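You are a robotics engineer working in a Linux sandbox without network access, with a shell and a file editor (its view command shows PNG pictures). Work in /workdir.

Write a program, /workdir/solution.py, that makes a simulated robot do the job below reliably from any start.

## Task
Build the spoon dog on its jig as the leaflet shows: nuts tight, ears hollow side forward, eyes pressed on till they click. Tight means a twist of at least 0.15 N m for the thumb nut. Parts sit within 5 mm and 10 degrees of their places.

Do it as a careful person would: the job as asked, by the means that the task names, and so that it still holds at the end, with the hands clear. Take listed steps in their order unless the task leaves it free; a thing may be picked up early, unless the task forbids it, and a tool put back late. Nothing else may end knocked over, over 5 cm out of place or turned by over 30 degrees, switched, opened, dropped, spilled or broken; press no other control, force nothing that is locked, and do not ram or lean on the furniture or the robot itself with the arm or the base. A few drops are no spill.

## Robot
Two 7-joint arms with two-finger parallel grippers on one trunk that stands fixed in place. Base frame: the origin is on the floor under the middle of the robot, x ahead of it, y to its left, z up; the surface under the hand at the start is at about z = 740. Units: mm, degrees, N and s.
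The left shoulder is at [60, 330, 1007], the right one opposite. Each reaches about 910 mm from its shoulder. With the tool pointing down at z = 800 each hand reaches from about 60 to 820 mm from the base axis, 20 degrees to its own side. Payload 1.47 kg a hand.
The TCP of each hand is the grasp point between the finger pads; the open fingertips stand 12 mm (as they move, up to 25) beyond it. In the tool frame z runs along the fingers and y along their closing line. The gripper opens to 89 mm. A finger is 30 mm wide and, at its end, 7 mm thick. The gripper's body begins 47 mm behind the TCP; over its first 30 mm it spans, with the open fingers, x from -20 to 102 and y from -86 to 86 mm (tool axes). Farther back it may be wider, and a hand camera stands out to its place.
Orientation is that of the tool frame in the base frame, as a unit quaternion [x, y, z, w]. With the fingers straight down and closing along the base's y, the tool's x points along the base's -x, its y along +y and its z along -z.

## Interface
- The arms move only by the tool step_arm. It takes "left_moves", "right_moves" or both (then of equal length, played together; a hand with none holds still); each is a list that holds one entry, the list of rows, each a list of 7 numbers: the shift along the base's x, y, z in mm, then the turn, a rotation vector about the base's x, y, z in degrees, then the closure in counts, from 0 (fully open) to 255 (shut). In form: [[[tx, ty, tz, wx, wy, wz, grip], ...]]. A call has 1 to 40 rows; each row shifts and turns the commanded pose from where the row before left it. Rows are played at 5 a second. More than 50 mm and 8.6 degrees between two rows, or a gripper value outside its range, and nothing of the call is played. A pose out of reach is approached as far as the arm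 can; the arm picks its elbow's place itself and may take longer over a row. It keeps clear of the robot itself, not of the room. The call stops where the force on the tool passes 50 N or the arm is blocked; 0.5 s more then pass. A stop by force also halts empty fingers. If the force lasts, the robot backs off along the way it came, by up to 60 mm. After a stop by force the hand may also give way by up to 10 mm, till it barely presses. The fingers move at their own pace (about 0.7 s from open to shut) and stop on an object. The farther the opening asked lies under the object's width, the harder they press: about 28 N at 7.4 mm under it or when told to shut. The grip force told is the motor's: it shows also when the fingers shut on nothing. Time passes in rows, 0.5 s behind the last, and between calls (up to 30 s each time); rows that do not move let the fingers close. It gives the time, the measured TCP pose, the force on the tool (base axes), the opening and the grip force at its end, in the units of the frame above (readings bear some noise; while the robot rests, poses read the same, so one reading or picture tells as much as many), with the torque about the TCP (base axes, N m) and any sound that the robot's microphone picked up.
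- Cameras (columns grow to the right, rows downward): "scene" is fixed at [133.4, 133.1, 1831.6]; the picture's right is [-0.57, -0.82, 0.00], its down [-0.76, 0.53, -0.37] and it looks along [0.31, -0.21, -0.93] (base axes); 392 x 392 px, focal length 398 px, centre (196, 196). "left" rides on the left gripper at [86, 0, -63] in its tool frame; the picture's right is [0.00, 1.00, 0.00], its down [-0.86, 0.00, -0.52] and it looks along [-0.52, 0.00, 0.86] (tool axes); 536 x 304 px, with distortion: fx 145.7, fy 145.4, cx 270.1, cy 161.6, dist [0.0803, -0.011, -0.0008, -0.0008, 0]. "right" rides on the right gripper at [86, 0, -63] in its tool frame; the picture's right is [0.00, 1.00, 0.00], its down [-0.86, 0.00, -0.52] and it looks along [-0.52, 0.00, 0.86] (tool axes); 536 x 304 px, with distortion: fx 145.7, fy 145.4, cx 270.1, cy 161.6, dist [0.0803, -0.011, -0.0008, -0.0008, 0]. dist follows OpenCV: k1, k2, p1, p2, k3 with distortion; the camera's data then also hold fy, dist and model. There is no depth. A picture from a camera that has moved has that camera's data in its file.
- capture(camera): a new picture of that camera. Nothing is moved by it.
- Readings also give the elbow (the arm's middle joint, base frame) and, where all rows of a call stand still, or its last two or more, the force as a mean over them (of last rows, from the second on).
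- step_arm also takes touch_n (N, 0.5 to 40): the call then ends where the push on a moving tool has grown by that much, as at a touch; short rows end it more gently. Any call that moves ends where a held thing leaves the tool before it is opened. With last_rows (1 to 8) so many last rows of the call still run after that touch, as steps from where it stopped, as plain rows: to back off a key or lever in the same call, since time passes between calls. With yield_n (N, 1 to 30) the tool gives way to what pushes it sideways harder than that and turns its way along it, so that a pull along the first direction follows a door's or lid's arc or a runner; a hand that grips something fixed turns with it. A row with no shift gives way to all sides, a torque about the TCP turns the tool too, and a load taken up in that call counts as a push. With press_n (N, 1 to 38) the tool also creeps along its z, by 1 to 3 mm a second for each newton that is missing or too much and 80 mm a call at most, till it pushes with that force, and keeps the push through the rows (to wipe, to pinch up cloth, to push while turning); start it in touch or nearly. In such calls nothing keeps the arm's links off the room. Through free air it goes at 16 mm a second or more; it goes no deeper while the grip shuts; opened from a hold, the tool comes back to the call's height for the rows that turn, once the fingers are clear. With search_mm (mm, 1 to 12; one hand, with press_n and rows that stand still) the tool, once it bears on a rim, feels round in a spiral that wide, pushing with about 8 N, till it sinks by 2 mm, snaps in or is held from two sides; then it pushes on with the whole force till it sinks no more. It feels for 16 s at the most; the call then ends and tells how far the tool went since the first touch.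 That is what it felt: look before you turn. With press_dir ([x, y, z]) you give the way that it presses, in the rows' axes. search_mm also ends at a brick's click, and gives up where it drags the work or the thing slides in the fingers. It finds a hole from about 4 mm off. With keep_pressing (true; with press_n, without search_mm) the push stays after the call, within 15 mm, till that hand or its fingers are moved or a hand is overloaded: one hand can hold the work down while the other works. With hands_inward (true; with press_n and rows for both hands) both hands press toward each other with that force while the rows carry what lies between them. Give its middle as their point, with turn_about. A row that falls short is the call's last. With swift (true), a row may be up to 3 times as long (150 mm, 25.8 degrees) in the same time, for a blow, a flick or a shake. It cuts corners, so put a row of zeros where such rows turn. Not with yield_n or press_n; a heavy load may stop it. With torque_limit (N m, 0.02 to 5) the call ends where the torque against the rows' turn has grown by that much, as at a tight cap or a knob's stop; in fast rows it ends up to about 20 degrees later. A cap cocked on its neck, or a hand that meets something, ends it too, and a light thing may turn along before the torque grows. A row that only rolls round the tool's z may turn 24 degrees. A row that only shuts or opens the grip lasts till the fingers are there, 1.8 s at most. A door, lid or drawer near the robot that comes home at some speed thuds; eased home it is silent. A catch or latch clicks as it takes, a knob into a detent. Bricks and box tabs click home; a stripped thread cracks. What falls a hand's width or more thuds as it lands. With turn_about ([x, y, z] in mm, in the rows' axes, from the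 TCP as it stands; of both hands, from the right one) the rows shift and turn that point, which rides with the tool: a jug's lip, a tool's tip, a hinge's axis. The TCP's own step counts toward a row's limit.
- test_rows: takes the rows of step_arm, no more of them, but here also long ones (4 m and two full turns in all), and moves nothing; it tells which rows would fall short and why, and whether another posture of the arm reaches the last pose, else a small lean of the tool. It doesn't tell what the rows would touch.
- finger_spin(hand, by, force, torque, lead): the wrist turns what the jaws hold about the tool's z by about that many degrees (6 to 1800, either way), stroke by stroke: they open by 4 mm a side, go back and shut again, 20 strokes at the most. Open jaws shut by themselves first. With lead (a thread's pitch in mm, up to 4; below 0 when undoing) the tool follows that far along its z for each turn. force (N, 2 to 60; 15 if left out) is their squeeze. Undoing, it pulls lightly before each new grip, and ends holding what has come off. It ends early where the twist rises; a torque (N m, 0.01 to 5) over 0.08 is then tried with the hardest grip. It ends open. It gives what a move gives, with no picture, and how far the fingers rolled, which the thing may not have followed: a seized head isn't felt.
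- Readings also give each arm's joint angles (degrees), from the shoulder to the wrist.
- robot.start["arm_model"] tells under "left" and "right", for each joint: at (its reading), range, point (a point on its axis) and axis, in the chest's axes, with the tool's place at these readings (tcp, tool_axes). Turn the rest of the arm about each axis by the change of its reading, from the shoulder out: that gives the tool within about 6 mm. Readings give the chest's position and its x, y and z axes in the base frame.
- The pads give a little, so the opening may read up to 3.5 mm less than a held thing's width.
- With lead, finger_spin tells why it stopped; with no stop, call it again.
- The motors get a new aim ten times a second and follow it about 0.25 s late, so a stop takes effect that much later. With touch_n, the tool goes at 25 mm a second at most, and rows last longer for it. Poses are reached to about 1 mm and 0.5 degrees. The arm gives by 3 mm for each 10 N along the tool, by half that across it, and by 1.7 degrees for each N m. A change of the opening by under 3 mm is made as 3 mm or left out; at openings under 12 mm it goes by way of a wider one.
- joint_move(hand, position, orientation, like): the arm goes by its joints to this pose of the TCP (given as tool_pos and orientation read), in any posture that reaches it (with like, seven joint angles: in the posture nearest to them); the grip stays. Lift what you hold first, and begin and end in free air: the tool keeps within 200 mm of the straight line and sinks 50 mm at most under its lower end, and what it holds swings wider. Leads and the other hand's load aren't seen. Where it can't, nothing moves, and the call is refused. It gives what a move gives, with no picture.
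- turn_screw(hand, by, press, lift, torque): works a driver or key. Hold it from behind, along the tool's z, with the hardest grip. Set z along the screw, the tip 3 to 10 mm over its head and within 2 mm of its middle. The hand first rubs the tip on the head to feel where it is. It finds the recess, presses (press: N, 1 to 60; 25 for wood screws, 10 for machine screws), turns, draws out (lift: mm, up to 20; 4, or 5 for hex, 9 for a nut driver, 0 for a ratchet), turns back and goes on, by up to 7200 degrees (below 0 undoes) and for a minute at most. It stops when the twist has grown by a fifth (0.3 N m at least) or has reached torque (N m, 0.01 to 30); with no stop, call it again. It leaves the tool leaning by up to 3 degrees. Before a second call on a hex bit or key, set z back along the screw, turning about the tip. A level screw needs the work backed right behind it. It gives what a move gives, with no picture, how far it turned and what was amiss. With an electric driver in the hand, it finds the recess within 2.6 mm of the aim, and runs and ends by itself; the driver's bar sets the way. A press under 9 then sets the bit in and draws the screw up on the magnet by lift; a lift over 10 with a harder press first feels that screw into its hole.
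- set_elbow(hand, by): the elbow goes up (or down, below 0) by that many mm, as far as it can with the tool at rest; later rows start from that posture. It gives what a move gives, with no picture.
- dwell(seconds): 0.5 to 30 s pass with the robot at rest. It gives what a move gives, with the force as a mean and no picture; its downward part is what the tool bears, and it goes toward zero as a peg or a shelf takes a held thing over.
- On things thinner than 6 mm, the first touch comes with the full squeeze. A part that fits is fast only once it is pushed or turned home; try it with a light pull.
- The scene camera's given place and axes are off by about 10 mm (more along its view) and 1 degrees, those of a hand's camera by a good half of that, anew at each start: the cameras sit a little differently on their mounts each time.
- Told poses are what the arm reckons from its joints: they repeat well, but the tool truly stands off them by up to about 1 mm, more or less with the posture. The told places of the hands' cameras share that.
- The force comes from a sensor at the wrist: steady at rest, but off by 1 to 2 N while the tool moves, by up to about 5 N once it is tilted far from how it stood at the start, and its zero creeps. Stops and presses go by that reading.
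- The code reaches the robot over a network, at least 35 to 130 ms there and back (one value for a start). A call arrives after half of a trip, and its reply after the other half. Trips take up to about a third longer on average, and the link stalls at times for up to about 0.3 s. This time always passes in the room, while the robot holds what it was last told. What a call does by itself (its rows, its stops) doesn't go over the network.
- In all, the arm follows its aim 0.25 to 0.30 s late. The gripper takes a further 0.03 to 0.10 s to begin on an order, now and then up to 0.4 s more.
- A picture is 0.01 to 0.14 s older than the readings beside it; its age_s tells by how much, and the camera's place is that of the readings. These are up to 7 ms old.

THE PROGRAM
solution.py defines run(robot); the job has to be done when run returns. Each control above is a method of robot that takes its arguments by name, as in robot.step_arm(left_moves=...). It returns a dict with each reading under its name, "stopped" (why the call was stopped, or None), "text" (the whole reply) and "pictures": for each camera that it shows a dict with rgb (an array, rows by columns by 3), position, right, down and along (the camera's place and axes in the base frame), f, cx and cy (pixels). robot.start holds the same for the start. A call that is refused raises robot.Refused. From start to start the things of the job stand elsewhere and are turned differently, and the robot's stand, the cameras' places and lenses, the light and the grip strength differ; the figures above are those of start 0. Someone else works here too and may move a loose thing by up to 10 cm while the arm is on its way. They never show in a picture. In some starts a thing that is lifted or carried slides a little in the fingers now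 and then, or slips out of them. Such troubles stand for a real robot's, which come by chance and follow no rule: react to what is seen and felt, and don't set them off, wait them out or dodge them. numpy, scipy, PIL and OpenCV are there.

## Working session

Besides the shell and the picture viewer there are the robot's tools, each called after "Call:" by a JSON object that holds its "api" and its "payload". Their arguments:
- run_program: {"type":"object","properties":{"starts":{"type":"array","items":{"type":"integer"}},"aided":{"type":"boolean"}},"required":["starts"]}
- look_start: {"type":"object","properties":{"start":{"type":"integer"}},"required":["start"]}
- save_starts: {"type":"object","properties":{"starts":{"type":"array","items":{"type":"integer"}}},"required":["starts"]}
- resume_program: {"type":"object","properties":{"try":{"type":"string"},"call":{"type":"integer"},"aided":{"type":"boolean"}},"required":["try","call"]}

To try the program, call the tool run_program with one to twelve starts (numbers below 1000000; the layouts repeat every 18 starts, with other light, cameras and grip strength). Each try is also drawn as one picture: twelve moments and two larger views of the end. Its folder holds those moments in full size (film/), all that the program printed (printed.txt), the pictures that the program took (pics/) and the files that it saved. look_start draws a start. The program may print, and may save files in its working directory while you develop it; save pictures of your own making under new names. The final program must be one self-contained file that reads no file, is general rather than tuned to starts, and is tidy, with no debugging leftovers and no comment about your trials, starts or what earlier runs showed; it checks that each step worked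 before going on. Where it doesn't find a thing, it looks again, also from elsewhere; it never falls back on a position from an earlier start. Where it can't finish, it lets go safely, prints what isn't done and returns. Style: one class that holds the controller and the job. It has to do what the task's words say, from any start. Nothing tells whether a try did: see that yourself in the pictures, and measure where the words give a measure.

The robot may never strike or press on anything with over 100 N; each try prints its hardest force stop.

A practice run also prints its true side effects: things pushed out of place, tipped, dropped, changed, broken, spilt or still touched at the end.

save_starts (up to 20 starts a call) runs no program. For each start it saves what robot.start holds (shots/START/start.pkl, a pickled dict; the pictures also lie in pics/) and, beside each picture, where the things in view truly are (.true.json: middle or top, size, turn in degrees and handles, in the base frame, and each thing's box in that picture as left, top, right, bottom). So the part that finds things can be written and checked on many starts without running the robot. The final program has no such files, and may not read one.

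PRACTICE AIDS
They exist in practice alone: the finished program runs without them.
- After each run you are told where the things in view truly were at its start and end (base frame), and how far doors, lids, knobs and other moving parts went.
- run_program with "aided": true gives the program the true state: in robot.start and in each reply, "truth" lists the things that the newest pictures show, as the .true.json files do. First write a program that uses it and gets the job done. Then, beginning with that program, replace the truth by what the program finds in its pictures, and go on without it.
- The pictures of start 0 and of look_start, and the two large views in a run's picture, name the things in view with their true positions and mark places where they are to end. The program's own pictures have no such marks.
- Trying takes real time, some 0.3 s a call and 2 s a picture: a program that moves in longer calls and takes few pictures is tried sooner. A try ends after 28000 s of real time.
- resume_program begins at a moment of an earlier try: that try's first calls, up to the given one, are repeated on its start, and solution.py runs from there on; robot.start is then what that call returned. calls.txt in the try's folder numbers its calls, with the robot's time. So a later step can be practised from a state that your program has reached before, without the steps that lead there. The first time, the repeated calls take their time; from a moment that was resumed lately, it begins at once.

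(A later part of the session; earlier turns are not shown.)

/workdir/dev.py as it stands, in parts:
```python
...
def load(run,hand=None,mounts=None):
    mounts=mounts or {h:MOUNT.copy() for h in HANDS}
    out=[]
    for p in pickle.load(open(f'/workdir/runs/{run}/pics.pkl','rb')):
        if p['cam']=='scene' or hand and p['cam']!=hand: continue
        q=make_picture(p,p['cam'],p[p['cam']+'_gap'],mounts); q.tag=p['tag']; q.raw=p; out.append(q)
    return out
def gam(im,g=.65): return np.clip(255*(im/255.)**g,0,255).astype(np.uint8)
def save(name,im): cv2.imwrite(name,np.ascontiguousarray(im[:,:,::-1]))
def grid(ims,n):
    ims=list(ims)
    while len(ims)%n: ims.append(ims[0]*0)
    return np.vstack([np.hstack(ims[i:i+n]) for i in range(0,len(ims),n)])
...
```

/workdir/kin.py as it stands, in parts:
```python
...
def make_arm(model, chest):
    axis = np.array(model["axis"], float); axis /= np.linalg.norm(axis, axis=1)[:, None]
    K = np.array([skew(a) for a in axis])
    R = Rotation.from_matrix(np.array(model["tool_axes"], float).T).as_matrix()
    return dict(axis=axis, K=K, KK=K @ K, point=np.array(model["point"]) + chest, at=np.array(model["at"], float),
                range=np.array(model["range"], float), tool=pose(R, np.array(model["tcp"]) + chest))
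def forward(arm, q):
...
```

```bash
cd /workdir && cat tmp/ba.py tmp/tab.py; cat solution.py; ls shots/11 shots/11/pics; python3 -c "
import json
t=json.load(open('shots/11/pics/000_scene.true.json'))
print(json.dumps(t)[:3500])"
```

```text
import sys; sys.path.insert(0,'/workdir')
from dev import *
from scipy.optimize import least_squares
G=dict(ex=56,ey=31.3,a=36,b=20,egg=0,x0=-127,x1=143,w=65,px=0,pz=0,fx=-110,fz=100,fd=11,sx=-24,sz=80,hx=82,hz=80,pd=15,pi=9)
def jig(g,posts=True):
    c=circle(48); o=[]
    for sx in(-1,1):
        for sy in(-1,1):
            r=c*[g['a'],g['b'],0]; r[:,1]*=1+g['egg']*c[:,0]
            o.append(paint(r+[sx*g['ex'],sy*g['ey'],0]))
    o.append(box((g['x0'],g['x1']),(-g['w'],g['w']),(-12,0)))
    if posts: o+=[lathe([(g['fd'],0),(g['fd'],g['fz'])],g['fx']),tube(g['pd'],g['pi'],(0,g['sz']),g['sx']),tube(g['pd'],g['pi'],(0,g['hz']),g['hx'])]
    return join(*o)
def match(p,c):
    g=np.mgrid[-110:110,-190:190]; P=np.stack([c[0]-g[0],c[1]-g[1],0*g[0]+752.],-1)
    im=sample(p.rgb,project(p,P)).astype(np.float32).mean(2); r=(cv2.GaussianBlur(im,(0,0),1)-cv2.GaussianBlur(im,(0,0),3)).clip(0,10)
    best=(-1,)
    for k in np.arange(.9,1.12,.02):
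      for a in range(-3,4):
        t=np.zeros((140,220),np.float32)
        for sx in(-1,1):
            for sy in(-1,1):
                q=apply(turn(Z,a),circle(48)*[36,20,0]+[sx*56,sy*31.3,0])*k
                cv2.polylines(t,[np.int32((q[:,:2]+[110,70])*16)],True,1,1,cv2.LINE_8,4)
        m=cv2.matchTemplate(r,cv2.GaussianBlur(t,(0,0),1.5),cv2.TM_CCOEFF_NORMED); _,v,_,l=cv2.minMaxLoc(m)
        if v>best[0]: best=(v,k,a,l)
    v,k,a,l=best
    q=apply(turn(Z,a),np.array([[sx*56,sy*31.3,0] for sx in(-1,1) for sy in(-1,1)]))*k+[l[0]+110-190,l[1]+70-110,0]
    return best,project(p,np.stack([c[0]-q[:,1],c[1]-q[:,0],752+0*q[:,0]],1))
if __name__=='__main__':
  out={}
  for run,c in [('008_start13',(468,-5)),('008_start12',(468,92))]:
    for h in HANDS:
        P=load(run,h); M=[match(p,c) for p in P]; print(run,h,[(round(m[0][0],2),round(float(m[0][1]),2)) for m in M])
        E=np.array([[sx*56,-sy*31.3,0] for sx in(-1,1) for sy in(-1,1)])
        def res(v):
            P[0].mounts[h]=MOUNT@twist(v[:6]); J=shift(c[0]+v[6],c[1]+v[7],752)@turn(Z,-90+v[8])
            for p in P: p.focal=np.array([145.7,145.4])*(1+v[10])
            return np.concatenate([(project(p,apply(J,E*(1+v[9])))-m[1]).ravel()*(m[0][0]>.45) for p,m in zip(P,M)])
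        r=least_squares(res,np.zeros(11),loss='soft_l1'); print(r.x*[1,1,1,57.3,57.3,57.3,1,1,1,100,100],r.fun.std())
        out[run,h]=r.x
  pickle.dump(out,open('tmp/ba0.pkl','wb'))
import json,collections
T=collections.defaultdict(list)
for s in range(18):
    seen={}
    for c in ['scene','left','right']:
        for t in json.load(open(f'shots/{s}/pics/000_{c}.true.json'))['things']:
            seen[(t['name'],tuple(t['centre']))]=t
    for (n,c),t in seen.items():
        T[n].append((s,c,t['size'],t['yaw'],t['tilt'],t['foot_top_z'],{k:v for k,v in t.items() if k not in('name','centre','size','yaw','tilt','foot_top_z','box')}))
for n in T:
    print(n)
    for r in T[n]: print('  ',r[0],[int(x) for x in r[1]],[int(x) for x in r[2]],int(r[3]),r[4],[int(x) for x in r[5]],r[6] or '')
import os,sys,time,pickle
def run(robot):
    sys.path.insert(0,'/workdir')
    from lib import X,ori,np
    x=X(robot)
    T={t['name']:t['centre'] for t in robot.start['truth']}
    J={4:(622,190),12:(468,92),13:(468,-5),14:(515,135)}[{560:4,391:12,410:13,444:14}[int(T['spoon tongue'][0])]]
    for h,o,sg in(('left','right',1),('right','left',-1)):
        x.jm(o,[330,-sg*450,1080],ori(-sg*90,0))
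        k=0
        for yaw,pitch,tz,dy,g in [(0,0,170,0,0),(0,25,130,60,60),(20,0,140,-60,110),(50,25,150,0,160),(90,0,150,40,190),(90,25,150,0,210),(135,0,160,0,225),(180,0,150,0,0),(180,-25,160,-50,130),(225,-20,160,50,190),(270,0,160,0,255),(270,25,160,0,190)]:
            R=ori(sg*yaw,pitch); p=np.array([J[0],J[1]+dy,752.])-R@[50,0,tz]
            try: x.jm(h,p,R)
            except robot.Refused as e: print(e); continue
            x.go(h,grip=g,hold=3); x.snap(h,'jig')
        x.go(h,x.pose(h)[0]+[0,0,100],grip=0)
    x.save()
shots/11:
pics
start.pkl

shots/11/pics:
000_left.json
000_left.png
000_left.true.json
000_right.json
000_right.png
000_right.true.json
000_scene.json
000_scene.png
000_scene.true.json
{"time_s": 0.0, "things": [{"name": "spoon spine", "centre": [490.0, 339.0, 789.0], "size": [259.0, 41.0, 77.0], "yaw": 107.0, "tilt": 0, "foot_top_z": [750.0, 827.0], "box": [69, 207, 138, 315]}, {"name": "spoon tongue", "centre": [393.0, 384.0, 768.0], "size": [121.0, 22.0, 10.0], "yaw": -92.0, "tilt": 0, "foot_top_z": [763.0, 773.0], "box": [102, 276, 155, 322]}, {"name": "spoon skull", "centre": [297.0, 376.0, 779.0], "size": [88.0, 43.0, 21.0], "yaw": -92.0, "tilt": 0, "foot_top_z": [768.0, 789.0], "box": [156, 299, 194, 339]}, {"name": "right hind leg", "centre": [493.0, -212.0, 791.0], "size": [85.0, 59.0, 102.0], "yaw": -102.0, "tilt": 0, "foot_top_z": [740.0, 842.0], "box": [239, 113, 271, 155]}, {"name": "left hind leg", "centre": [649.0, -235.0, 795.0], "size": [85.0, 59.0, 110.0], "yaw": 155.0, "tilt": 0, "foot_top_z": [740.0, 850.0], "box": [199, 93, 225, 135]}, {"name": "right front leg", "centre": [298.0, 135.0, 791.0], "size": [78.0, 59.0, 102.0], "yaw": -32.0, "tilt": 0, "foot_top_z": [740.0, 842.0], "box": [233, 200, 259, 268]}, {"name": "left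 front leg", "centre": [628.0, -352.0, 795.0], "size": [78.0, 59.0, 110.0], "yaw": 9.0, "tilt": 0, "foot_top_z": [740.0, 850.0], "box": [225, 78, 253, 118]}, {"name": "spoon ear", "centre": [352.0, -142.0, 780.0], "size": [7.0, 26.0, 57.0], "yaw": -88.0, "tilt": 6, "foot_top_z": [751.0, 809.0], "box": [285, 156, 296, 175]}, {"name": "spoon ear", "centre": [354.0, -192.0, 780.0], "size": [7.0, 26.0, 57.0], "yaw": -88.0, "tilt": 6, "foot_top_z": [751.0, 809.0], "box": [294, 147, 305, 165]}, {"name": "spoon tail", "centre": [357.0, -253.0, 793.0], "size": [26.0, 14.0, 84.0], "yaw": -88.0, "tilt": 6, "foot_top_z": [749.0, 836.0], "box": [305, 125, 318, 156]}, {"name": "spacer ring", "centre": [358.0, -297.0, 759.0], "size": [18.0, 18.0, 6.0], "yaw": -88.0, "tilt": 0, "foot_top_z": [756.0, 762.0], "box": [312, 143, 319, 149]}, {"name": "spacer ring", "centre": [360.0, -342.0, 759.0], "size": [18.0, 18.0, 6.0], "yaw": -88.0, "tilt": 0, "foot_top_z": [756.0, 762.0], "box": [319, 136, 326, 142]}, {"name": "thumb nut", "centre": [282.0, 33.0, 749.0], "size": [23.0, 23.0, 18.0], "yaw": 109.0, "tilt": 0, "foot_top_z": [740.0, 758.0], "box": [274, 220, 286, 232]}, {"name": "thumb nut", "centre": [498.0, -61.0, 751.0], "size": [23.0, 23.0, 18.0], "yaw": -131.0, "tilt": 62, "foot_top_z": [733.0, 769.0], "box": [219, 166, 225, 176]}, {"name": "thumb nut", "centre": [228.0, -217.0, 749.0], "size": [23.0, 23.0, 18.0], "yaw": 122.0, "tilt": 0, "foot_top_z": [740.0, 758.0]}, {"name": "bead eye", "centre": [269.0, -84.0, 746.0], "size": [12.0, 12.0, 13.0], "yaw": -2.0, "tilt": 0, "foot_top_z": [740.0, 753.0], "box": [307, 199, 313, 206]}]}
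```

```bash
cd /workdir && python3 tmp/tab.py | cut -c1-400
```

```text
spoon spine
   0 [432, 186, 759] [259, 41, 77] 30 85 [734, 783] 
   1 [460, 311, 767] [259, 41, 77] -89 72 [733, 801] 
   2 [663, 330, 762] [259, 41, 77] -13 69 [725, 798] 
   3 [576, 86, 791] [259, 41, 77] 150 7 [736, 845] 
   4 [756, 534, 761] [259, 41, 77] -161 61 [711, 811] 
   5 [548, 147, 791] [259, 41, 77] 137 1 [749, 832] 
   6 [589, 203, 791] [259, 41, 77] 39 1 [749, 832] 
   7 [453, 170, 791] [259, 41, 77] 176 7 [737, 844] 
   8 [446, 225, 758] [259, 41, 77] 57 95 [731, 786] 
   9 [434, 6, 766] [259, 41, 77] -146 53 [726, 806] 
   10 [566, 208, 760] [259, 41, 77] 20 102 [727, 792] 
   11 [490, 339, 789] [259, 41, 77] 107 0 [750, 827] 
   12 [575, 285, 756] [259, 41, 77] 87 77 [726, 786] 
   13 [342, 27, 756] [259, 41, 77] -75 75 [726, 786] 
   14 [642, 465, 756] [259, 41, 77] 83 75 [726, 786] 
   15 [501, 108, 766] [259, 41, 77] 113 52 [717, 815] 
   16 [553, 503, 787] [259, 41, 77] -47 5 [738, 836] 
   17 [353, 248, 759] [259, 41, 77] 107 67 [718, 801] 
spoon tongue
   0 [475, 341, 768] [121, 22, 10] -86 0 [763, 773] 
   1 [401, 420, 768] [121, 22, 10] -84 0 [763, 773] 
   2 [512, 399, 768] [121, 22, 10] -90 0 [763, 773] 
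   3 [573, 370, 768] [121, 22, 10] -91 0 [763, 773] 
   4 [560, 476, 768] [121, 22, 10] -87 0 [763, 773] 
   5 [514, 333, 768] [121, 22, 10] -91 0 [763, 773] 
   6 [571, 383, 768] [121, 22, 10] -94 0 [763, 773] 
   7 [436, 499, 768] [121, 22, 10] -90 0 [763, 773] 
   8 [516, 441, 768] [121, 22, 10] -86 0 [763, 773] 
   9 [455, 273, 768] [121, 22, 10] -82 0 [763, 773] 
   10 [617, 530, 768] [121, 22, 10] -95 0 [763, 773] 
   11 [393, 384, 768] [121, 22, 10] -92 0 [763, 773] 
   12 [391, 385, 768] [121, 22, 10] -87 0 [763, 773] 
   13 [410, 281, 768] [121, 22, 10] -90 0 [763, 773] 
   14 [444, 425, 768] [121, 22, 10] -88 0 [763, 773] 
   15 [518, 322, 768] [121, 22, 10] -89 0 [763, 773] 
   16 [403, 442, 768] [121, 22, 10] -89 0 [763, 773] 
   17 [439, 489, 768] [121, 22, 10] -87 0 [763, 773] 
spoon skull
   0 [381, 321, 779] [88, 43, 21] -86 0 [768, 789] 
   1 [308, 398, 779] [88, 43, 21] -84 0 [768, 789] 
   2 [417, 388, 779] [88, 43, 21] -90 0 [768, 789] 
   3 [478, 360, 779] [88, 43, 21] -91 0 [768, 789] 
   4 [466, 459, 779] [88, 43, 21] -87 0 [768, 789] 
   5 [419, 322, 779] [88, 43, 21] -91 0 [768, 789] 
   6 [475, 377, 779] [88, 43, 21] -94 0 [768, 789] 
   7 [341, 487, 779] [88, 43, 21] -90 0 [768, 789] 
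   8 [422, 422, 779] [88, 43, 21] -86 0 [768, 789] 
   9 [363, 249, 779] [88, 43, 21] -82 0 [768, 789] 
   10 [521, 525, 779] [88, 43, 21] -95 0 [768, 789] 
   11 [297, 376, 779] [88, 43, 21] -92 0 [768, 789] 
   12 [297, 367, 779] [88, 43, 21] -87 0 [768, 789] 
   13 [315, 269, 779] [88, 43, 21] -90 0 [768, 789] 
   14 [349, 410, 779] [88, 43, 21] -88 0 [768, 789] 
   15 [423, 309, 779] [88, 43, 21] -89 0 [768, 789] 
   16 [308, 428, 779] [88, 43, 21] -89 0 [768, 789] 
   17 [344, 472, 779] [88, 43, 21] -87 0 [768, 789] 
right hind leg
   0 [489, -249, 791] [85, 59, 102] -95 0 [740, 842] 
   1 [688, -225, 791] [85, 59, 102] 83 0 [740, 842] 
   2 [628, -138, 791] [85, 59, 102] 80 0 [740, 842] 
   3 [641, -92, 791] [85, 59, 102] -144 0 [740, 842] 
   4 [594, -98, 791] [85, 59, 102] -91 0 [740, 842] 
   5 [546, -189, 791] [85, 59, 102] -3 0 [740, 842] 
   6 [598, -198, 791] [85, 59, 102] -76 0 [740, 842] 
   7 [487, -71, 791] [85, 59, 102] -91 0 [740, 842] 
   8 [558, -126, 791] [85, 59, 102] -78 0 [740, 842] 
   9 [350, -110, 791] [85, 59, 102] 27 0 [740, 842] 
   10 [647, 37, 791] [85, 59, 102] -2 0 [740, 842] 
   11 [493, -212, 791] [85, 59, 102] -102 0 [740, 842] 
   12 [437, -202, 791] [85, 59, 102] -95 0 [740, 842] 
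   13 [460, -299, 791] [85, 59, 102] -91 0 [740, 842] 
   14 [344, 106, 791] [85, 59, 102] -27 0 [740, 842] 
   15 [637, -128, 791] [85, 59, 102] 64 0 [740, 842] 
   16 [434, -145, 791] [85, 59, 102] -87 0 [740, 842] 
   17 [433, -45, 791] [85, 59, 102] -96 0 [740, 842] 
left hind leg
   0 [714, -357, 795] [85, 59, 110] -82 0 [740, 850] 
   1 [446, -84, 795] [85, 59, 110] 4 0 [740, 850] 
   2 [746, -189, 795] [85, 59, 110] 174 0 [740, 850] 
   3 [819, -302, 795] [85, 59, 110] -69 0 [740, 850] 
   4 [704, -94, 795] [85, 59, 110] 7 0 [740, 850] 
   5 [563, -347, 795] [85, 59, 110] 95 0 [740, 850] 
   6 [845, -240, 795] [85, 59, 110] -55 0 [740, 850] 
   7 [747, -115, 795] [85, 59, 110] -48 0 [740, 850] 
   8 [704, -263, 795] [85, 59, 110] -39 0 [740, 850] 
   9 [741, -324, 795] [85, 59, 110] -141 0 [740, 850] 
   10 [895, -106, 795] [85, 59, 110] 147 0 [740, 850] 
   11 [649, -235, 795] [85, 59, 110] 155 0 [740, 850] 
   12 [715, -278, 795] [85, 59, 110] -6 0 [740, 850] 
   13 [722, -326, 795] [85, 59, 110] -4 0 [740, 850] 
   14 [618, -223, 795] [85, 59, 110] -79 0 [740, 850] 
   15 [831, -340, 795] [85, 59, 110] -171 0 [740, 850] 
   16 [665, -207, 795] [85, 59, 110] 130 0 [740, 850] 
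   17 [689, -146, 795] [85, 59, 110] -117 0 [740, 850] 
right front leg
   0 [597, -240, 791] [78, 59, 102] -97 0 [740, 842] 
   1 [549, -133, 791] [78, 59, 102] 93 0 [740, 842] 
   2 [785, -284, 791] [78, 59, 102] -174 0 [740, 842] 
   3 [714, -229, 791] [78, 59, 102] 1 0 [740, 842] 
   4 [877, -126, 791] [78, 59, 102] 154 0 [740, 842] 
   5 [765, -368, 791] [78, 59, 102] -125 0 [740, 842] 
   6 [692, -208, 791] [78, 59, 102] -94 0 [740, 842] 
   7 [586, -93, 791] [78, 59, 102] -97 0 [740, 842] 
   8 [692, -139, 791] [78, 59, 102] 52 0 [740, 842] 
   9 [519, -223, 791] [78, 59, 102] 60 0 [740, 842] 
   10 [767, -29, 791] [78, 59, 102] -94 0 [740, 842] 
   11 [298, 135, 791] [78, 59, 102] -32 0 [740, 842] 
   12 [535, -128, 791] [78, 59, 102] -126 0 [740, 842] 
   13 [627, -265, 791] [78, 59, 102] -90 0 [740, 842] 
   14 [544, -85, 791] [78, 59, 102] 140 0 [740, 842] 
   15 [605, -245, 791] [78, 59, 102] -156 0 [740, 842] 
   16 [555, -17, 791] [78, 59, 102] -93 0 [740, 842] 
   17 [537, -15, 791] [78, 59, 102] -56 0 [740, 842] 
left front leg
   0 [497, -359, 795] [78, 59, 110] 66 0 [740, 850] 
   1 [473, -247, 795] [78, 59, 110] -16 0 [740, 850] 
   2 [567, -288, 795] [78, 59, 110] 90 0 [740, 850] 
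   3 [606, -304, 795] [78, 59, 110] 111 0 [740, 850] 
   4 [653, -219, 795] [78, 59, 110] 92 0 [740, 850] 
   5 [732, -249, 795] [78, 59, 110] -30 0 [740, 850] 
   6 [642, -79, 795] [78, 59, 110] 28 0 [740, 850] 
   7 [498, -212, 795] [78, 59, 110] -85 0 [740, 850] 
   8 [569, -267, 795] [78, 59, 110] -93 0 [740, 850] 
   9 [563, -395, 795] [78, 59, 110] -171 0 [740, 850] 
   10 [722, -154, 795] [78, 59, 110] -153 0 [740, 850] 
   11 [628, -352, 795] [78, 59, 110] 9 0 [740, 850] 
   12 [476, -322, 795] [78, 59, 110] -128 0 [740, 850] 
   13 [464, -419, 795] [78, 59, 110] -84 0 [740, 850] 
   14 [494, -259, 795] [78, 59, 110] -82 0 [740, 850] 
   15 [641, -366, 795] [78, 59, 110] 177 0 [740, 850] 
   16 [522, -170, 795] [78, 59, 110] 72 0 [740, 850] 
   17 [475, -226, 795] [78, 59, 110] 95 0 [740, 850] 
spoon ear
   0 [400, -175, 780] [7, 26, 57] -90 6 [751, 809] 
   0 [400, -225, 780] [7, 26, 57] -90 6 [751, 809] 
   1 [350, -75, 780] [7, 26, 57] -90 6 [751, 809] 
   1 [350, -125, 780] [7, 26, 57] -90 6 [751, 809] 
   2 [450, -125, 780] [7, 26, 57] -90 6 [751, 809] 
   2 [450, -175, 780] [7, 26, 57] -90 6 [751, 809] 
   3 [500, -125, 780] [7, 26, 57] -90 6 [751, 809] 
   3 [500, -175, 780] [7, 26, 57] -90 6 [751, 809] 
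   4 [505, -4, 780] [7, 26, 57] -90 6 [751, 809] 
   4 [504, -54, 780] [7, 26, 57] -90 6 [751, 809] 
   5 [450, -175, 780] [7, 26, 57] -90 6 [751, 809] 
   5 [450, -225, 780] [7, 26, 57] -90 6 [751, 809] 
   6 [510, -131, 780] [7, 26, 57] -92 6 [751, 809] 
   6 [508, -181, 780] [7, 26, 57] -92 6 [751, 809] 
   7 [400, -25, 780] [7, 26, 57] -90 6 [751, 809] 
   7 [400, -75, 780] [7, 26, 57] -90 6 [751, 809] 
   8 [434, -26, 780] [7, 26, 57] -92 6 [751, 809] 
   8 [432, -76, 780] [7, 26, 57] -92 6 [751, 809] 
   9 [394, -215, 780] [7, 26, 57] -87 6 [751, 809] 
   9 [397, -265, 780] [7, 26, 57] -87 6 [751, 809] 
   10 [550, 25, 780] [7, 26, 57] -90 6 [751, 809] 
   10 [550, -25, 780] [7, 26, 57] -90 6 [751, 809] 
   11 [352, -142, 780] [7, 26, 57] -88 6 [751, 809] 
   11 [354, -192, 780] [7, 26, 57] -88 6 [751, 809] 
   12 [353, -140, 780] [7, 26, 57] -89 6 [751, 809] 
   12 [354, -190, 780] [7, 26, 57] -89 6 [751, 809] 
   13 [347, -245, 780] [7, 26, 57] -89 6 [751, 809] 
   13 [347, -295, 780] [7, 26, 57] -89 6 [751, 809] 
   14 [406, -70, 780] [7, 26, 57] -94 6 [751, 809] 
   14 [402, -120, 780] [7, 26, 57] -94 6 [751, 809] 
   15 [462, -186, 780] [7, 26, 57] -93 6 [751, 809] 
   15 [460, -236, 780] [7, 26, 57] -93 6 [751, 809] 
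   16 [351, -65, 780] [7, 26, 57] -91 6 [751, 809] 
   16 [350, -115, 780] [7, 26, 57] -91 6 [751, 809] 
   17 [337, -10, 780] [7, 26, 57] -91 6 [751, 809] 
   17 [336, -60, 780] [7, 26, 57] -91 6 [751, 809] 
spoon tail
   0 [400, -286, 793] [26, 14, 84] -90 6 [749, 836] 
   1 [350, -186, 793] [26, 14, 84] -90 6 [749, 836] 
   2 [450, -236, 793] [26, 14, 84] -90 6 [749, 836] 
   3 [500, -236, 793] [26, 14, 84] -90 6 [749, 836] 
   4 [504, -115, 793] [26, 14, 84] -90 6 [749, 836] 
   5 [450, -286, 793] [26, 14, 84] -90 6 [749, 836] 
   6 [506, -243, 793] [26, 14, 84] -92 6 [749, 836] 
   7 [400, -136, 793] [26, 14, 84] -90 6 [749, 836] 
   8 [430, -137, 793] [26, 14, 84] -92 6 [749, 836] 
   9 [400, -326, 793] [26, 14, 84] -87 6 [749, 836] 
   10 [550, -86, 793] [26, 14, 84] -90 6 [749, 836] 
   11 [357, -253, 793] [26, 14, 84] -88 6 [749, 836] 
   12 [355, -251, 793] [26, 14, 84] -89 6 [749, 836] 
   13 [348, -356, 793] [26, 14, 84] -89 6 [749, 836] 
   14 [399, -181, 793] [26, 14, 84] -94 6 [749, 836] 
   15 [457, -297, 793] [26, 14, 84] -93 6 [749, 836] 
   16 [349, -176, 793] [26, 14, 84] -91 6 [749, 836] 
   17 [334, -122, 793] [26, 14, 84] -91 6 [749, 836] 
spacer ring
   0 [400, -330, 759] [18, 18, 6] -90 0 [756, 762] 
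   0 [400, -375, 759] [18, 18, 6] -90 0 [756, 762] 
   1 [350, -230, 759] [18, 18, 6] -90 0 [756, 762] 
   1 [350, -275, 759] [18, 18, 6] -90 0 [756, 762] 
   2 [450, -280, 759] [18, 18, 6] -90 0 [756, 762] 
   2 [450, -325, 759] [18, 18, 6] -90 0 [756, 762] 
   3 [500, -280, 759] [18, 18, 6] -90 0 [756, 762] 
   3 [500, -325, 759] [18, 18, 6] -90 0 [756, 762] 
   4 [503, -159, 759] [18, 18, 6] -90 0 [756, 762] 
   4 [503, -204, 759] [18, 18, 6] -90 0 [756, 762] 
   5 [450, -330, 759] [18, 18, 6] -90 0 [756, 762] 
   5 [450, -375, 759] [18, 18, 6] -90 0 [756, 762] 
   6 [504, -286, 759] [18, 18, 6] -92 0 [756, 762] 
   6 [503, -331, 759] [18, 18, 6] -92 0 [756, 762] 
   7 [400, -180, 759] [18, 18, 6] -90 0 [756, 762] 
   7 [400, -225, 759] [18, 18, 6] -90 0 [756, 762] 
   8 [429, -181, 759] [18, 18, 6] -92 0 [756, 762] 
   8 [427, -226, 759] [18, 18, 6] -92 0 [756, 762] 
   9 [402, -370, 759] [18, 18, 6] -87 0 [756, 762] 
   9 [404, -415, 759] [18, 18, 6] -87 0 [756, 762] 
   10 [550, -130, 759] [18, 18, 6] -90 0 [756, 762] 
   10 [550, -175, 759] [18, 18, 6] -90 0 [756, 762] 
   11 [358, -297, 759] [18, 18, 6] -88 0 [756, 762] 
   11 [360, -342, 759] [18, 18, 6] -88 0 [756, 762] 
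   12 [356, -295, 759] [18, 18, 6] -89 0 [756, 762] 
   12 [357, -340, 759] [18, 18, 6] -89 0 [756, 762] 
   13 [348, -400, 759] [18, 18, 6] -89 0 [756, 762] 
   13 [349, -445, 759] [18, 18, 6] -89 0 [756, 762] 
   14 [396, -225, 759] [18, 18, 6] -94 0 [756, 762] 
   14 [393, -270, 759] [18, 18, 6] -94 0 [756, 762] 
   15 [455, -341, 759] [18, 18, 6] -93 0 [756, 762] 
   15 [453, -386, 759] [18, 18, 6] -93 0 [756, 762] 
   16 [348, -220, 759] [18, 18, 6] -91 0 [756, 762] 
   16 [347, -265, 759] [18, 18, 6] -91 0 [756, 762] 
   17 [333, -166, 759] [18, 18, 6] -91 0 [756, 762] 
   17 [332, -211, 759] [18, 18, 6] -91 0 [756, 762] 
thumb nut
   0 [600, -164, 749] [23, 23, 18] -92 0 [740, 758] 
   0 [282, -371, 749] [23, 23, 18] 163 0 [740, 758] 
   0 [605, -383, 749] [23, 23, 18] 87 0 [740, 758] 
   1 [262, 10, 749] [23, 23, 18] -158 0 [740, 758] 
   1 [426, -172, 749] [23, 23, 18] -20 0 [740, 758] 
   1 [558, -45, 749] [23, 23, 18] 111 0 [740, 758] 
   2 [579, 53, 761] [23, 23, 18] -44 0 [752, 770] 
   2 [333, -278, 749] [23, 23, 18] -72 0 [740, 758] 
   2 [438, 37, 749] [23, 23, 18] 175 0 [740, 758] 
   3 [451, -218, 759] [23, 23, 18] -3 0 [750, 768] 
   3 [490, -53, 749] [23, 23, 18] 90 0 [740, 758] 
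   3 [617, -186, 749] [23, 23, 18] 114 0 [740, 758] 
   4 [457, 259, 749] [23, 23, 18] 26 0 [740, 758] 
   4 [692, 34, 752] [23, 23, 18] -166 90 [738, 766] 
   4 [436, 131, 749] [23, 23, 18] -151 0 [740, 758] 
   5 [585, 10, 761] [23, 23, 18] 54 0 [752, 770] 
   5 [626, -87, 761] [23, 23, 18] 87 0 [752, 770] 
   5 [537, -125, 749] [23, 23, 18] 127 180 [740, 758] 
   6 [426, -50, 749] [23, 23, 18] -151 0 [740, 758] 
   6 [523, -88, 751] [23, 23, 18] 89 72 [737, 765] 
   6 [380, -127, 749] [23, 23, 18] -107 0 [740, 758] 
   7 [701, -204, 749] [23, 23, 18] 89 0 [740, 758] 
   7 [362, 106, 749] [23, 23, 18] 84 0 [740, 758] 
   7 [375, 53, 749] [23, 23, 18] 129 0 [740, 758] 
   8 [522, 10, 761] [23, 23, 18] -69 0 [752, 770] 
   8 [547, 63, 761] [23, 23, 18] -7 0 [752, 770] 
   8 [360, -39, 759] [23, 23, 18] -93 0 [750, 768] 
   9 [521, -137, 761] [23, 23, 18] -52 0 [752, 770] 
   9 [355, -374, 759] [23, 23, 18] -177 0 [750, 768] 
   9 [355, -311, 759] [23, 23, 18] 40 0 [750, 768] 
   10 [447, -131, 749] [23, 23, 18] 95 0 [740, 758] 
   10 [512, 21, 759] [23, 23, 18] 5 0 [750, 768] 
   10 [449, 104, 749] [23, 23, 18] 46 0 [740, 758] 
   11 [282, 33, 749] [23, 23, 18] 109 0 [740, 758] 
   11 [498, -61, 751] [23, 23, 18] -131 62 [733, 769] 
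   11 [228, -217, 749] [23, 23, 18] 122 0 [740, 758] 
   12 [380, 30, 749] [23, 23, 18] -49 0 [740, 758] 
   12 [390, -34, 749] [23, 23, 18] -129 0 [740, 758] 
   12 [245, -171, 749] [23, 23, 18] -116 0 [740, 758] 
   13 [250, -53, 749] [23, 23, 18] 35 0 [740, 758] 
   13 [517, -114, 761] [23, 23, 18] 8 0 [752, 770] 
   13 [388, -177, 749] [23, 23, 18] 4 0 [740, 758] 
   14 [386, -314, 749] [23, 23, 18] -7 0 [740, 758] 
   14 [382, 239, 749] [23, 23, 18] 97 0 [740, 758] 
   14 [267, -226, 749] [23, 23, 18] 169 180 [740, 758] 
   15 [736, -261, 749] [23, 23, 18] 140 0 [740, 758] 
   15 [401, -84, 749] [23, 23, 18] -29 0 [740, 758] 
   15 [354, -46, 749] [23, 23, 18] 88 0 [740, 758] 
   16 [444, 148, 761] [23, 23, 18] 116 0 [752, 770] 
   16 [301, 51, 749] [23, 23, 18] -8 0 [740, 758] 
   16 [250, 0, 749] [23, 23, 18] -78 0 [740, 758] 
   17 [283, -64, 759] [23, 23, 18] -156 0 [750, 768] 
   17 [314, 84, 749] [23, 23, 18] 55 0 [740, 758] 
   17 [540, -119, 749] [23, 23, 18] 48 0 [740, 758] 
bead eye
   0 [411, -98, 746] [12, 12, 13] -42 0 [740, 753] 
   1 [316, -65, 756] [12, 12, 13] 41 0 [750, 763] 
   2 [413, -359, 746] [12, 12, 13] -53 0 [740, 753] 
   3 [451, -23, 746] [12, 12, 13] -142 0 [740, 753] 
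   4 [496, 76, 746] [12, 12, 13] -174 0 [740, 753] 
   5 [407, -57, 746] [12, 12, 13] 130 0 [740, 753] 
   7 [520, 78, 758] [12, 12, 13] -136 0 [752, 765] 
   9 [275, -265, 746] [12, 12, 13] -103 0 [740, 753] 
   10 [426, -204, 746] [12, 12, 13] -139 0 [740, 753] 
   11 [269, -84, 746] [12, 12, 13] -2 0 [740, 753] 
   12 [439, -133, 746] [12, 12, 13] 132 0 [740, 753] 
   13 [404, -455, 746] [12, 12, 13] -139 0 [740, 753] 
   14 [423, 121, 746] [12, 12, 13] 125 0 [740, 753] 
   15 [521, -148, 746] [12, 12, 13] -116 0 [740, 753] 
   16 [364, 103, 746] [12, 12, 13] 136 0 [740, 753] 
   17 [259, 17, 756] [12, 12, 13] -20 0 [750, 763] 
fittings board
   6 [476, -225, 750] [260, 120, 21] -92 0 [740, 761] 
   8 [401, -120, 750] [260, 120, 21] -92 0 [740, 761] 
```

```bash
cd /workdir && cat > tmp/v1.py <<'E'
import sys; sys.path.insert(0,'/workdir')
from dev import *
P=load('005_start11'); print([(i,p.tag) for i,p in enumerate(P)])
ims=[cv2.resize(gam(P[i].rgb),None,fx=1.5,fy=1.5,interpolation=cv2.INTER_CUBIC) for i in (1,9,24,26)]
save('tmp/a.png',grid(ims,2))
E
python3 tmp/v1.py
```

```text
[(0, 'rh'), (1, 'rh'), (2, 'rh'), (3, 'rh'), (4, 'rh'), (5, 'lf'), (6, 'lf'), (7, 'lf'), (8, 'ear'), (9, 'ear'), (10, 'ear'), (11, 'tail'), (12, 'tail'), (13, 'tail'), (14, 'sp'), (15, 'sp'), (16, 'sp'), (17, 'nut'), (18, 'nut'), (19, 'eye'), (20, 'eye'), (21, 'nutside'), (22, 'nutside'), (23, 'jig'), (24, 'jig'), (25, 'jig'), (26, 'jig'), (27, 'jig'), (28, 'jig')]
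```

View /workdir/tmp/a.png

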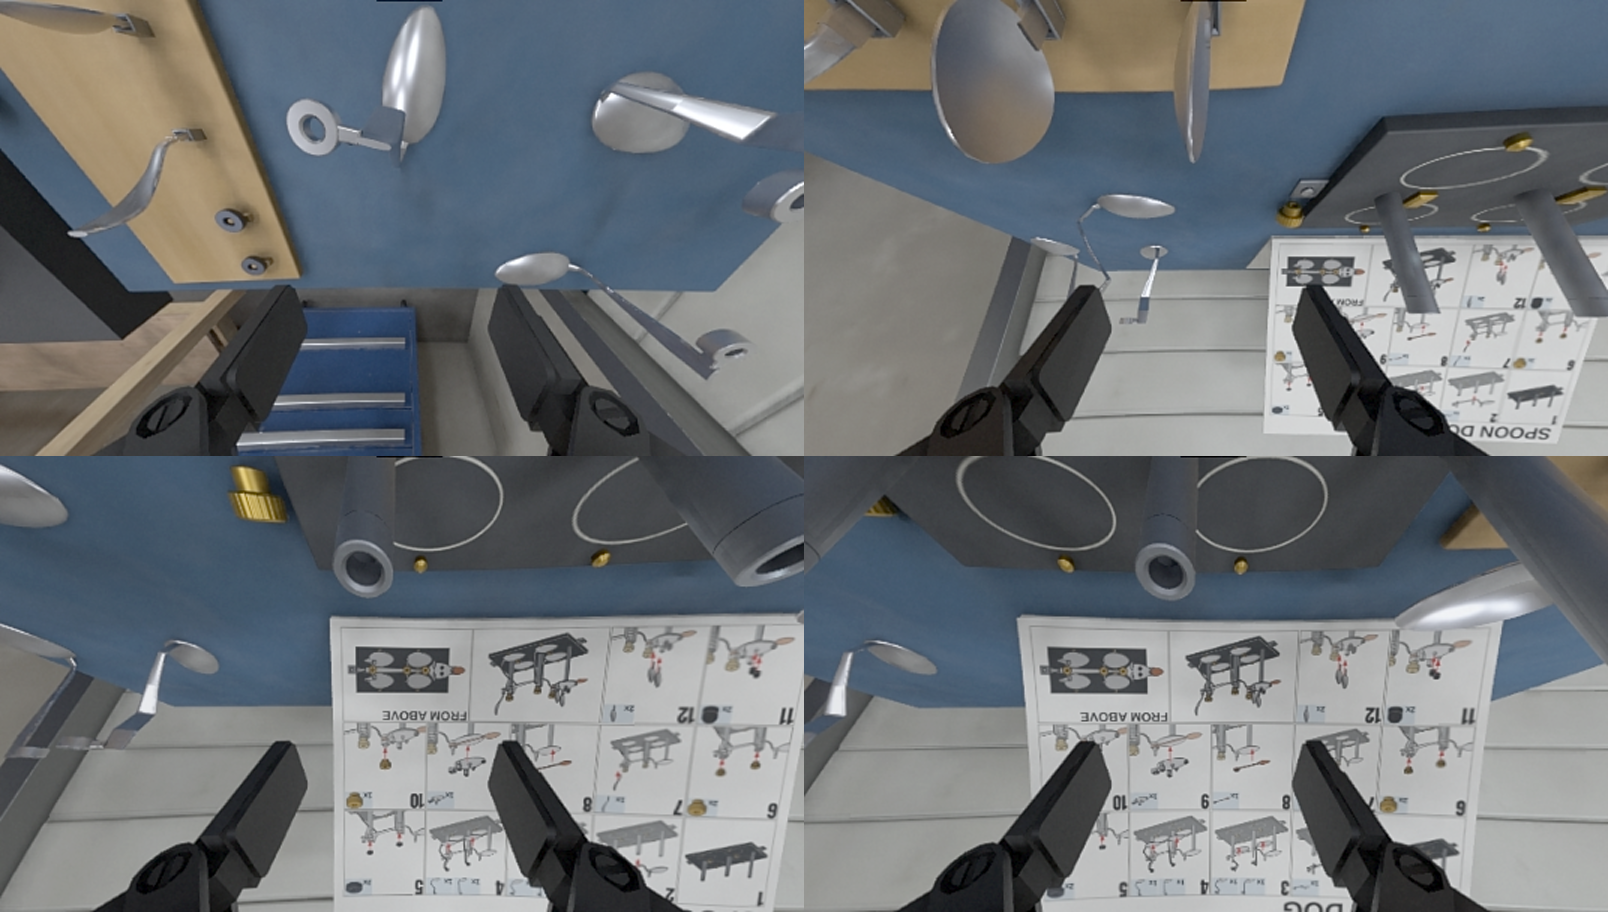

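```bash
cd /workdir && python3 - <<'E'
import pickle,numpy as np
np.set_printoptions(precision=1,suppress=True,linewidth=170)
import kin
for s in (0,4,10):
    S=pickle.load(open(f'shots/{s}/start.pkl','rb'))
    for h in ('left','right'):
        m=S['arm_model'][h]; A=kin.make_arm(m,np.array(S['chest position']))
        T,p,a=kin.forward(A,np.zeros((1,7)))
        print(s,h,S['chest position'],S[h+'_tool_pos'])
        if s==0: print(np.array(m['range']).T); print(p[0].T,'\n',a[0].T,'\n',T[0])
print([k for k in S.keys()]); print(S['text'][:1500])
E
sed -n 1,12p runs/008_start12/printed.txt; sed -n 1,12p runs/008_start12/calls.txt | cut -c1-250
```

```text
0 left [0.1, -0.0, 1007.2] [390.2, 33.1, 1061.0]
[[-175. -116. -175.   -3. -175.  -95. -175.]
 [ 175.  118.  175.  181.  175.  178.  175.]]
[[  60.1   60.1   60.1  112.6   35.2   35.2  -40.8]
 [ 330.   330.   330.   330.   330.   330.   330. ]
 [1007.2 1007.2 1300.2 1300.2 1642.8 1642.8 1739.8]] 
 [[ 0. -0. -0.  0. -0.  0. -0.]
 [ 0.  1.  0.  1. -0.  1. -0.]
 [-1.  0. -1. -0. -1. -0. -1.]] 
 [[  -1.    -0.     0.   -40.8]
 [   0.    -1.     0.   330. ]
 [   0.     0.     1.  1889.6]
 [   0.     0.     0.     1. ]]
0 right [0.1, -0.0, 1007.2] [361.4, -289.5, 1115.3]
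[[-175. -116. -175.   -3. -175.  -95. -175.]
 [ 175.  118.  175.  181.  175.  178.  175.]]
[[  60.1   60.1   60.   112.5   35.1   35.1  -41. ]
 [-330.  -330.  -330.  -330.  -330.  -330.  -330. ]
 [1007.2 1007.2 1300.2 1300.2 1642.7 1642.7 1739.7]] 
 [[ 0.  0. -0.  0. -0.  0. -0.]
 [ 0.  1.  0.  1. -0.  1.  0.]
 [ 1.  0.  1.  0.  1.  0.  1.]] 
 [[  -1.     0.    -0.   -41. ]
 [  -0.    -1.     0.  -329.9]
 [  -0.     0.     1.  1889.5]
 [   0.     0.     0.     1. ]]
4 left [-0.1, 0.0, 1007.0] [379.6, 264.1, 1104.7]
4 right [-0.1, 0.0, 1007.0] [371.9, -124.0, 1077.9]
10 left [-0.1, 0.0, 1007.0] [425.4, 182.3, 1039.7]
10 right [-0.1, 0.0, 1007.0] [351.2, -173.7, 1136.6]
['stopped', 'text', 'clock', 'left_tool_pos', 'left_orientation', 'left_ft_force', 'left_ft_torque', 'left_finger_gap', 'left_gripper_force', 'left_joint angles', 'left_elbow', 'right_tool_pos', 'right_orientation', 'right_ft_force', 'right_ft_torque', 'right_finger_gap', 'right_gripper_force', 'right_joint angles', 'right_elbow', 'chest position', 'chest axes', 'pictures', 'arm_model']
clock: 0.0
left_tool_pos: [425.4, 182.3, 1039.7]
left_orientation: [0.0, 1.0, 0.0, 0.0]
left_ft_force: [0.0, 0.0, 0.0]
left_ft_torque: [0.0, 0.0, 0.0]
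left_finger_gap: 88.9
left_gripper_force: 0.0
left_joint angles: [70.3, -22.7, -40.7, 121.4, -15.0, 76.7, -144.5]
left_elbow: [67.1, 413.0, 1293.1]
right_tool_pos: [351.2, -173.7, 1136.6]
right_orientation: [0.0, 1.0, 0.0, 0.0]
right_ft_force: [0.0, 0.0, 0.0]
right_ft_torque: [0.0, 0.0, 0.0]
right_finger_gap: 88.9
right_gripper_force: 0.1
right_joint angles: [64.8, -30.6, -25.0, 114.0, -12.5, 94.1, -137.9]
right_elbow: [34.1, -436.9, 1283.0]
chest position: [-0.1, 0.0, 1007.0]
chest axes: [[1.0, 0.0, 0.0], [0.0, 1.0, 0.0], [0.0, 0.0, 1.0]]
jm right [-24.0, -36.0, -0.0, 130.0, -0.0, 86.0, -114.0] [-25.2, -35.5, 0.7, 129.9, 0.6, 85.6, -114.5] None 3.0
jm left [26.0, 11.0, 2.0, 111.0, -0.0, 58.0, -152.0] [25.4, 11.4, 2.1, 110.5, -0.4, 58.3, -152.1] None 4.4
jm left [25.0, -11.0, 0.0, 150.0, -31.0, 20.0, -128.0] [24.3, -10.9, 0.9, 150.3, -30.7, 20.4, -127.8] None 7.4
jm left [32.0, 17.0, -1.0, 109.0, 0.0, 55.0, -128.0] [31.2, 16.8, 0.7, 108.2, -0.3, 55.2, -128.1] None 10.7
jm left [43.0, 5.0, 0.0, 123.0, -30.0, 57.0, -69.0] [44.5, 4.8, -1.8, 123.3, -30.1, 57.0, -69.8] None 14.4
jm left [20.0, -2.0, 0.0, 131.0, 0.0, 51.0, -70.0] [31.7, -2.0, -11.7, 130.6, -0.5, 51.4, -69.5] None 17.4
jm left [41.0, 18.0, -0.0, 104.0, -19.0, 76.0, -42.0] [40.1, 18.0, 0.7, 103.5, -19.2, 76.4, -41.5] None 20.4
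jm left [29.0, -5.0, -0.0, 132.0, -0.0, 53.0, -16.0] [32.6, -4.7, -3.9, 131.8, -0.6, 52.9, -15.6] None 23.4
jm left [34.0, -3.0, 0.0, 131.0, 0.0, 51.0, 34.0] [32.9, -2.8, 0.8, 131.5, 0.0, 51.2, 33.6] None 26.7
jm left [49.0, -11.0, 0.0, 150.0, -40.0, 30.0, 83.0] [46.4, -10.5, 3.2, 149.7, -39.1, 30.1, 82.0] None 30.5
jm left [46.0, -1.0, 0.0, 134.0, -26.0, 51.0, 109.0] [42.3, -1.4, 3.9, 134.2, -26.0, 50.7, 108.5] None 33.7
jm left [35.0, 9.0, -0.0, 116.0, 0.0, 56.0, 125.0] [35.8, 9.0, -0.6, 115.3, 0.0, 55.7, 125.5] None 36.6
1 3.0 s joint_move
2 4.4 s joint_move
3 5.8 s step_arm
4 5.8 s capture
5 7.4 s joint_move
6 9.0 s step_arm
7 9.1 s capture
8 10.7 s joint_move
9 12.3 s step_arm
10 12.4 s capture
11 14.4 s joint_move
12 16.0 s step_arm
```

```bash
cd /workdir && cat > tmp/v2.py <<'E'
import sys; sys.path.insert(0,'/workdir')
from dev import *
import glob
ims=[]
for r in ('008_start12','008_start13'):
    f=sorted(glob.glob(f'runs/{r}/film/*'))
    print(len(f),cv2.imread(f[0]).shape)
    ims+=[cv2.resize(cv2.imread(f[i])[:,:,::-1],(640,480)) for i in (3,8)]
save('tmp/a.png',grid(ims,2))
E
python3 tmp/v2.py
```

```text
12 (400, 640, 3)
12 (400, 640, 3)
```

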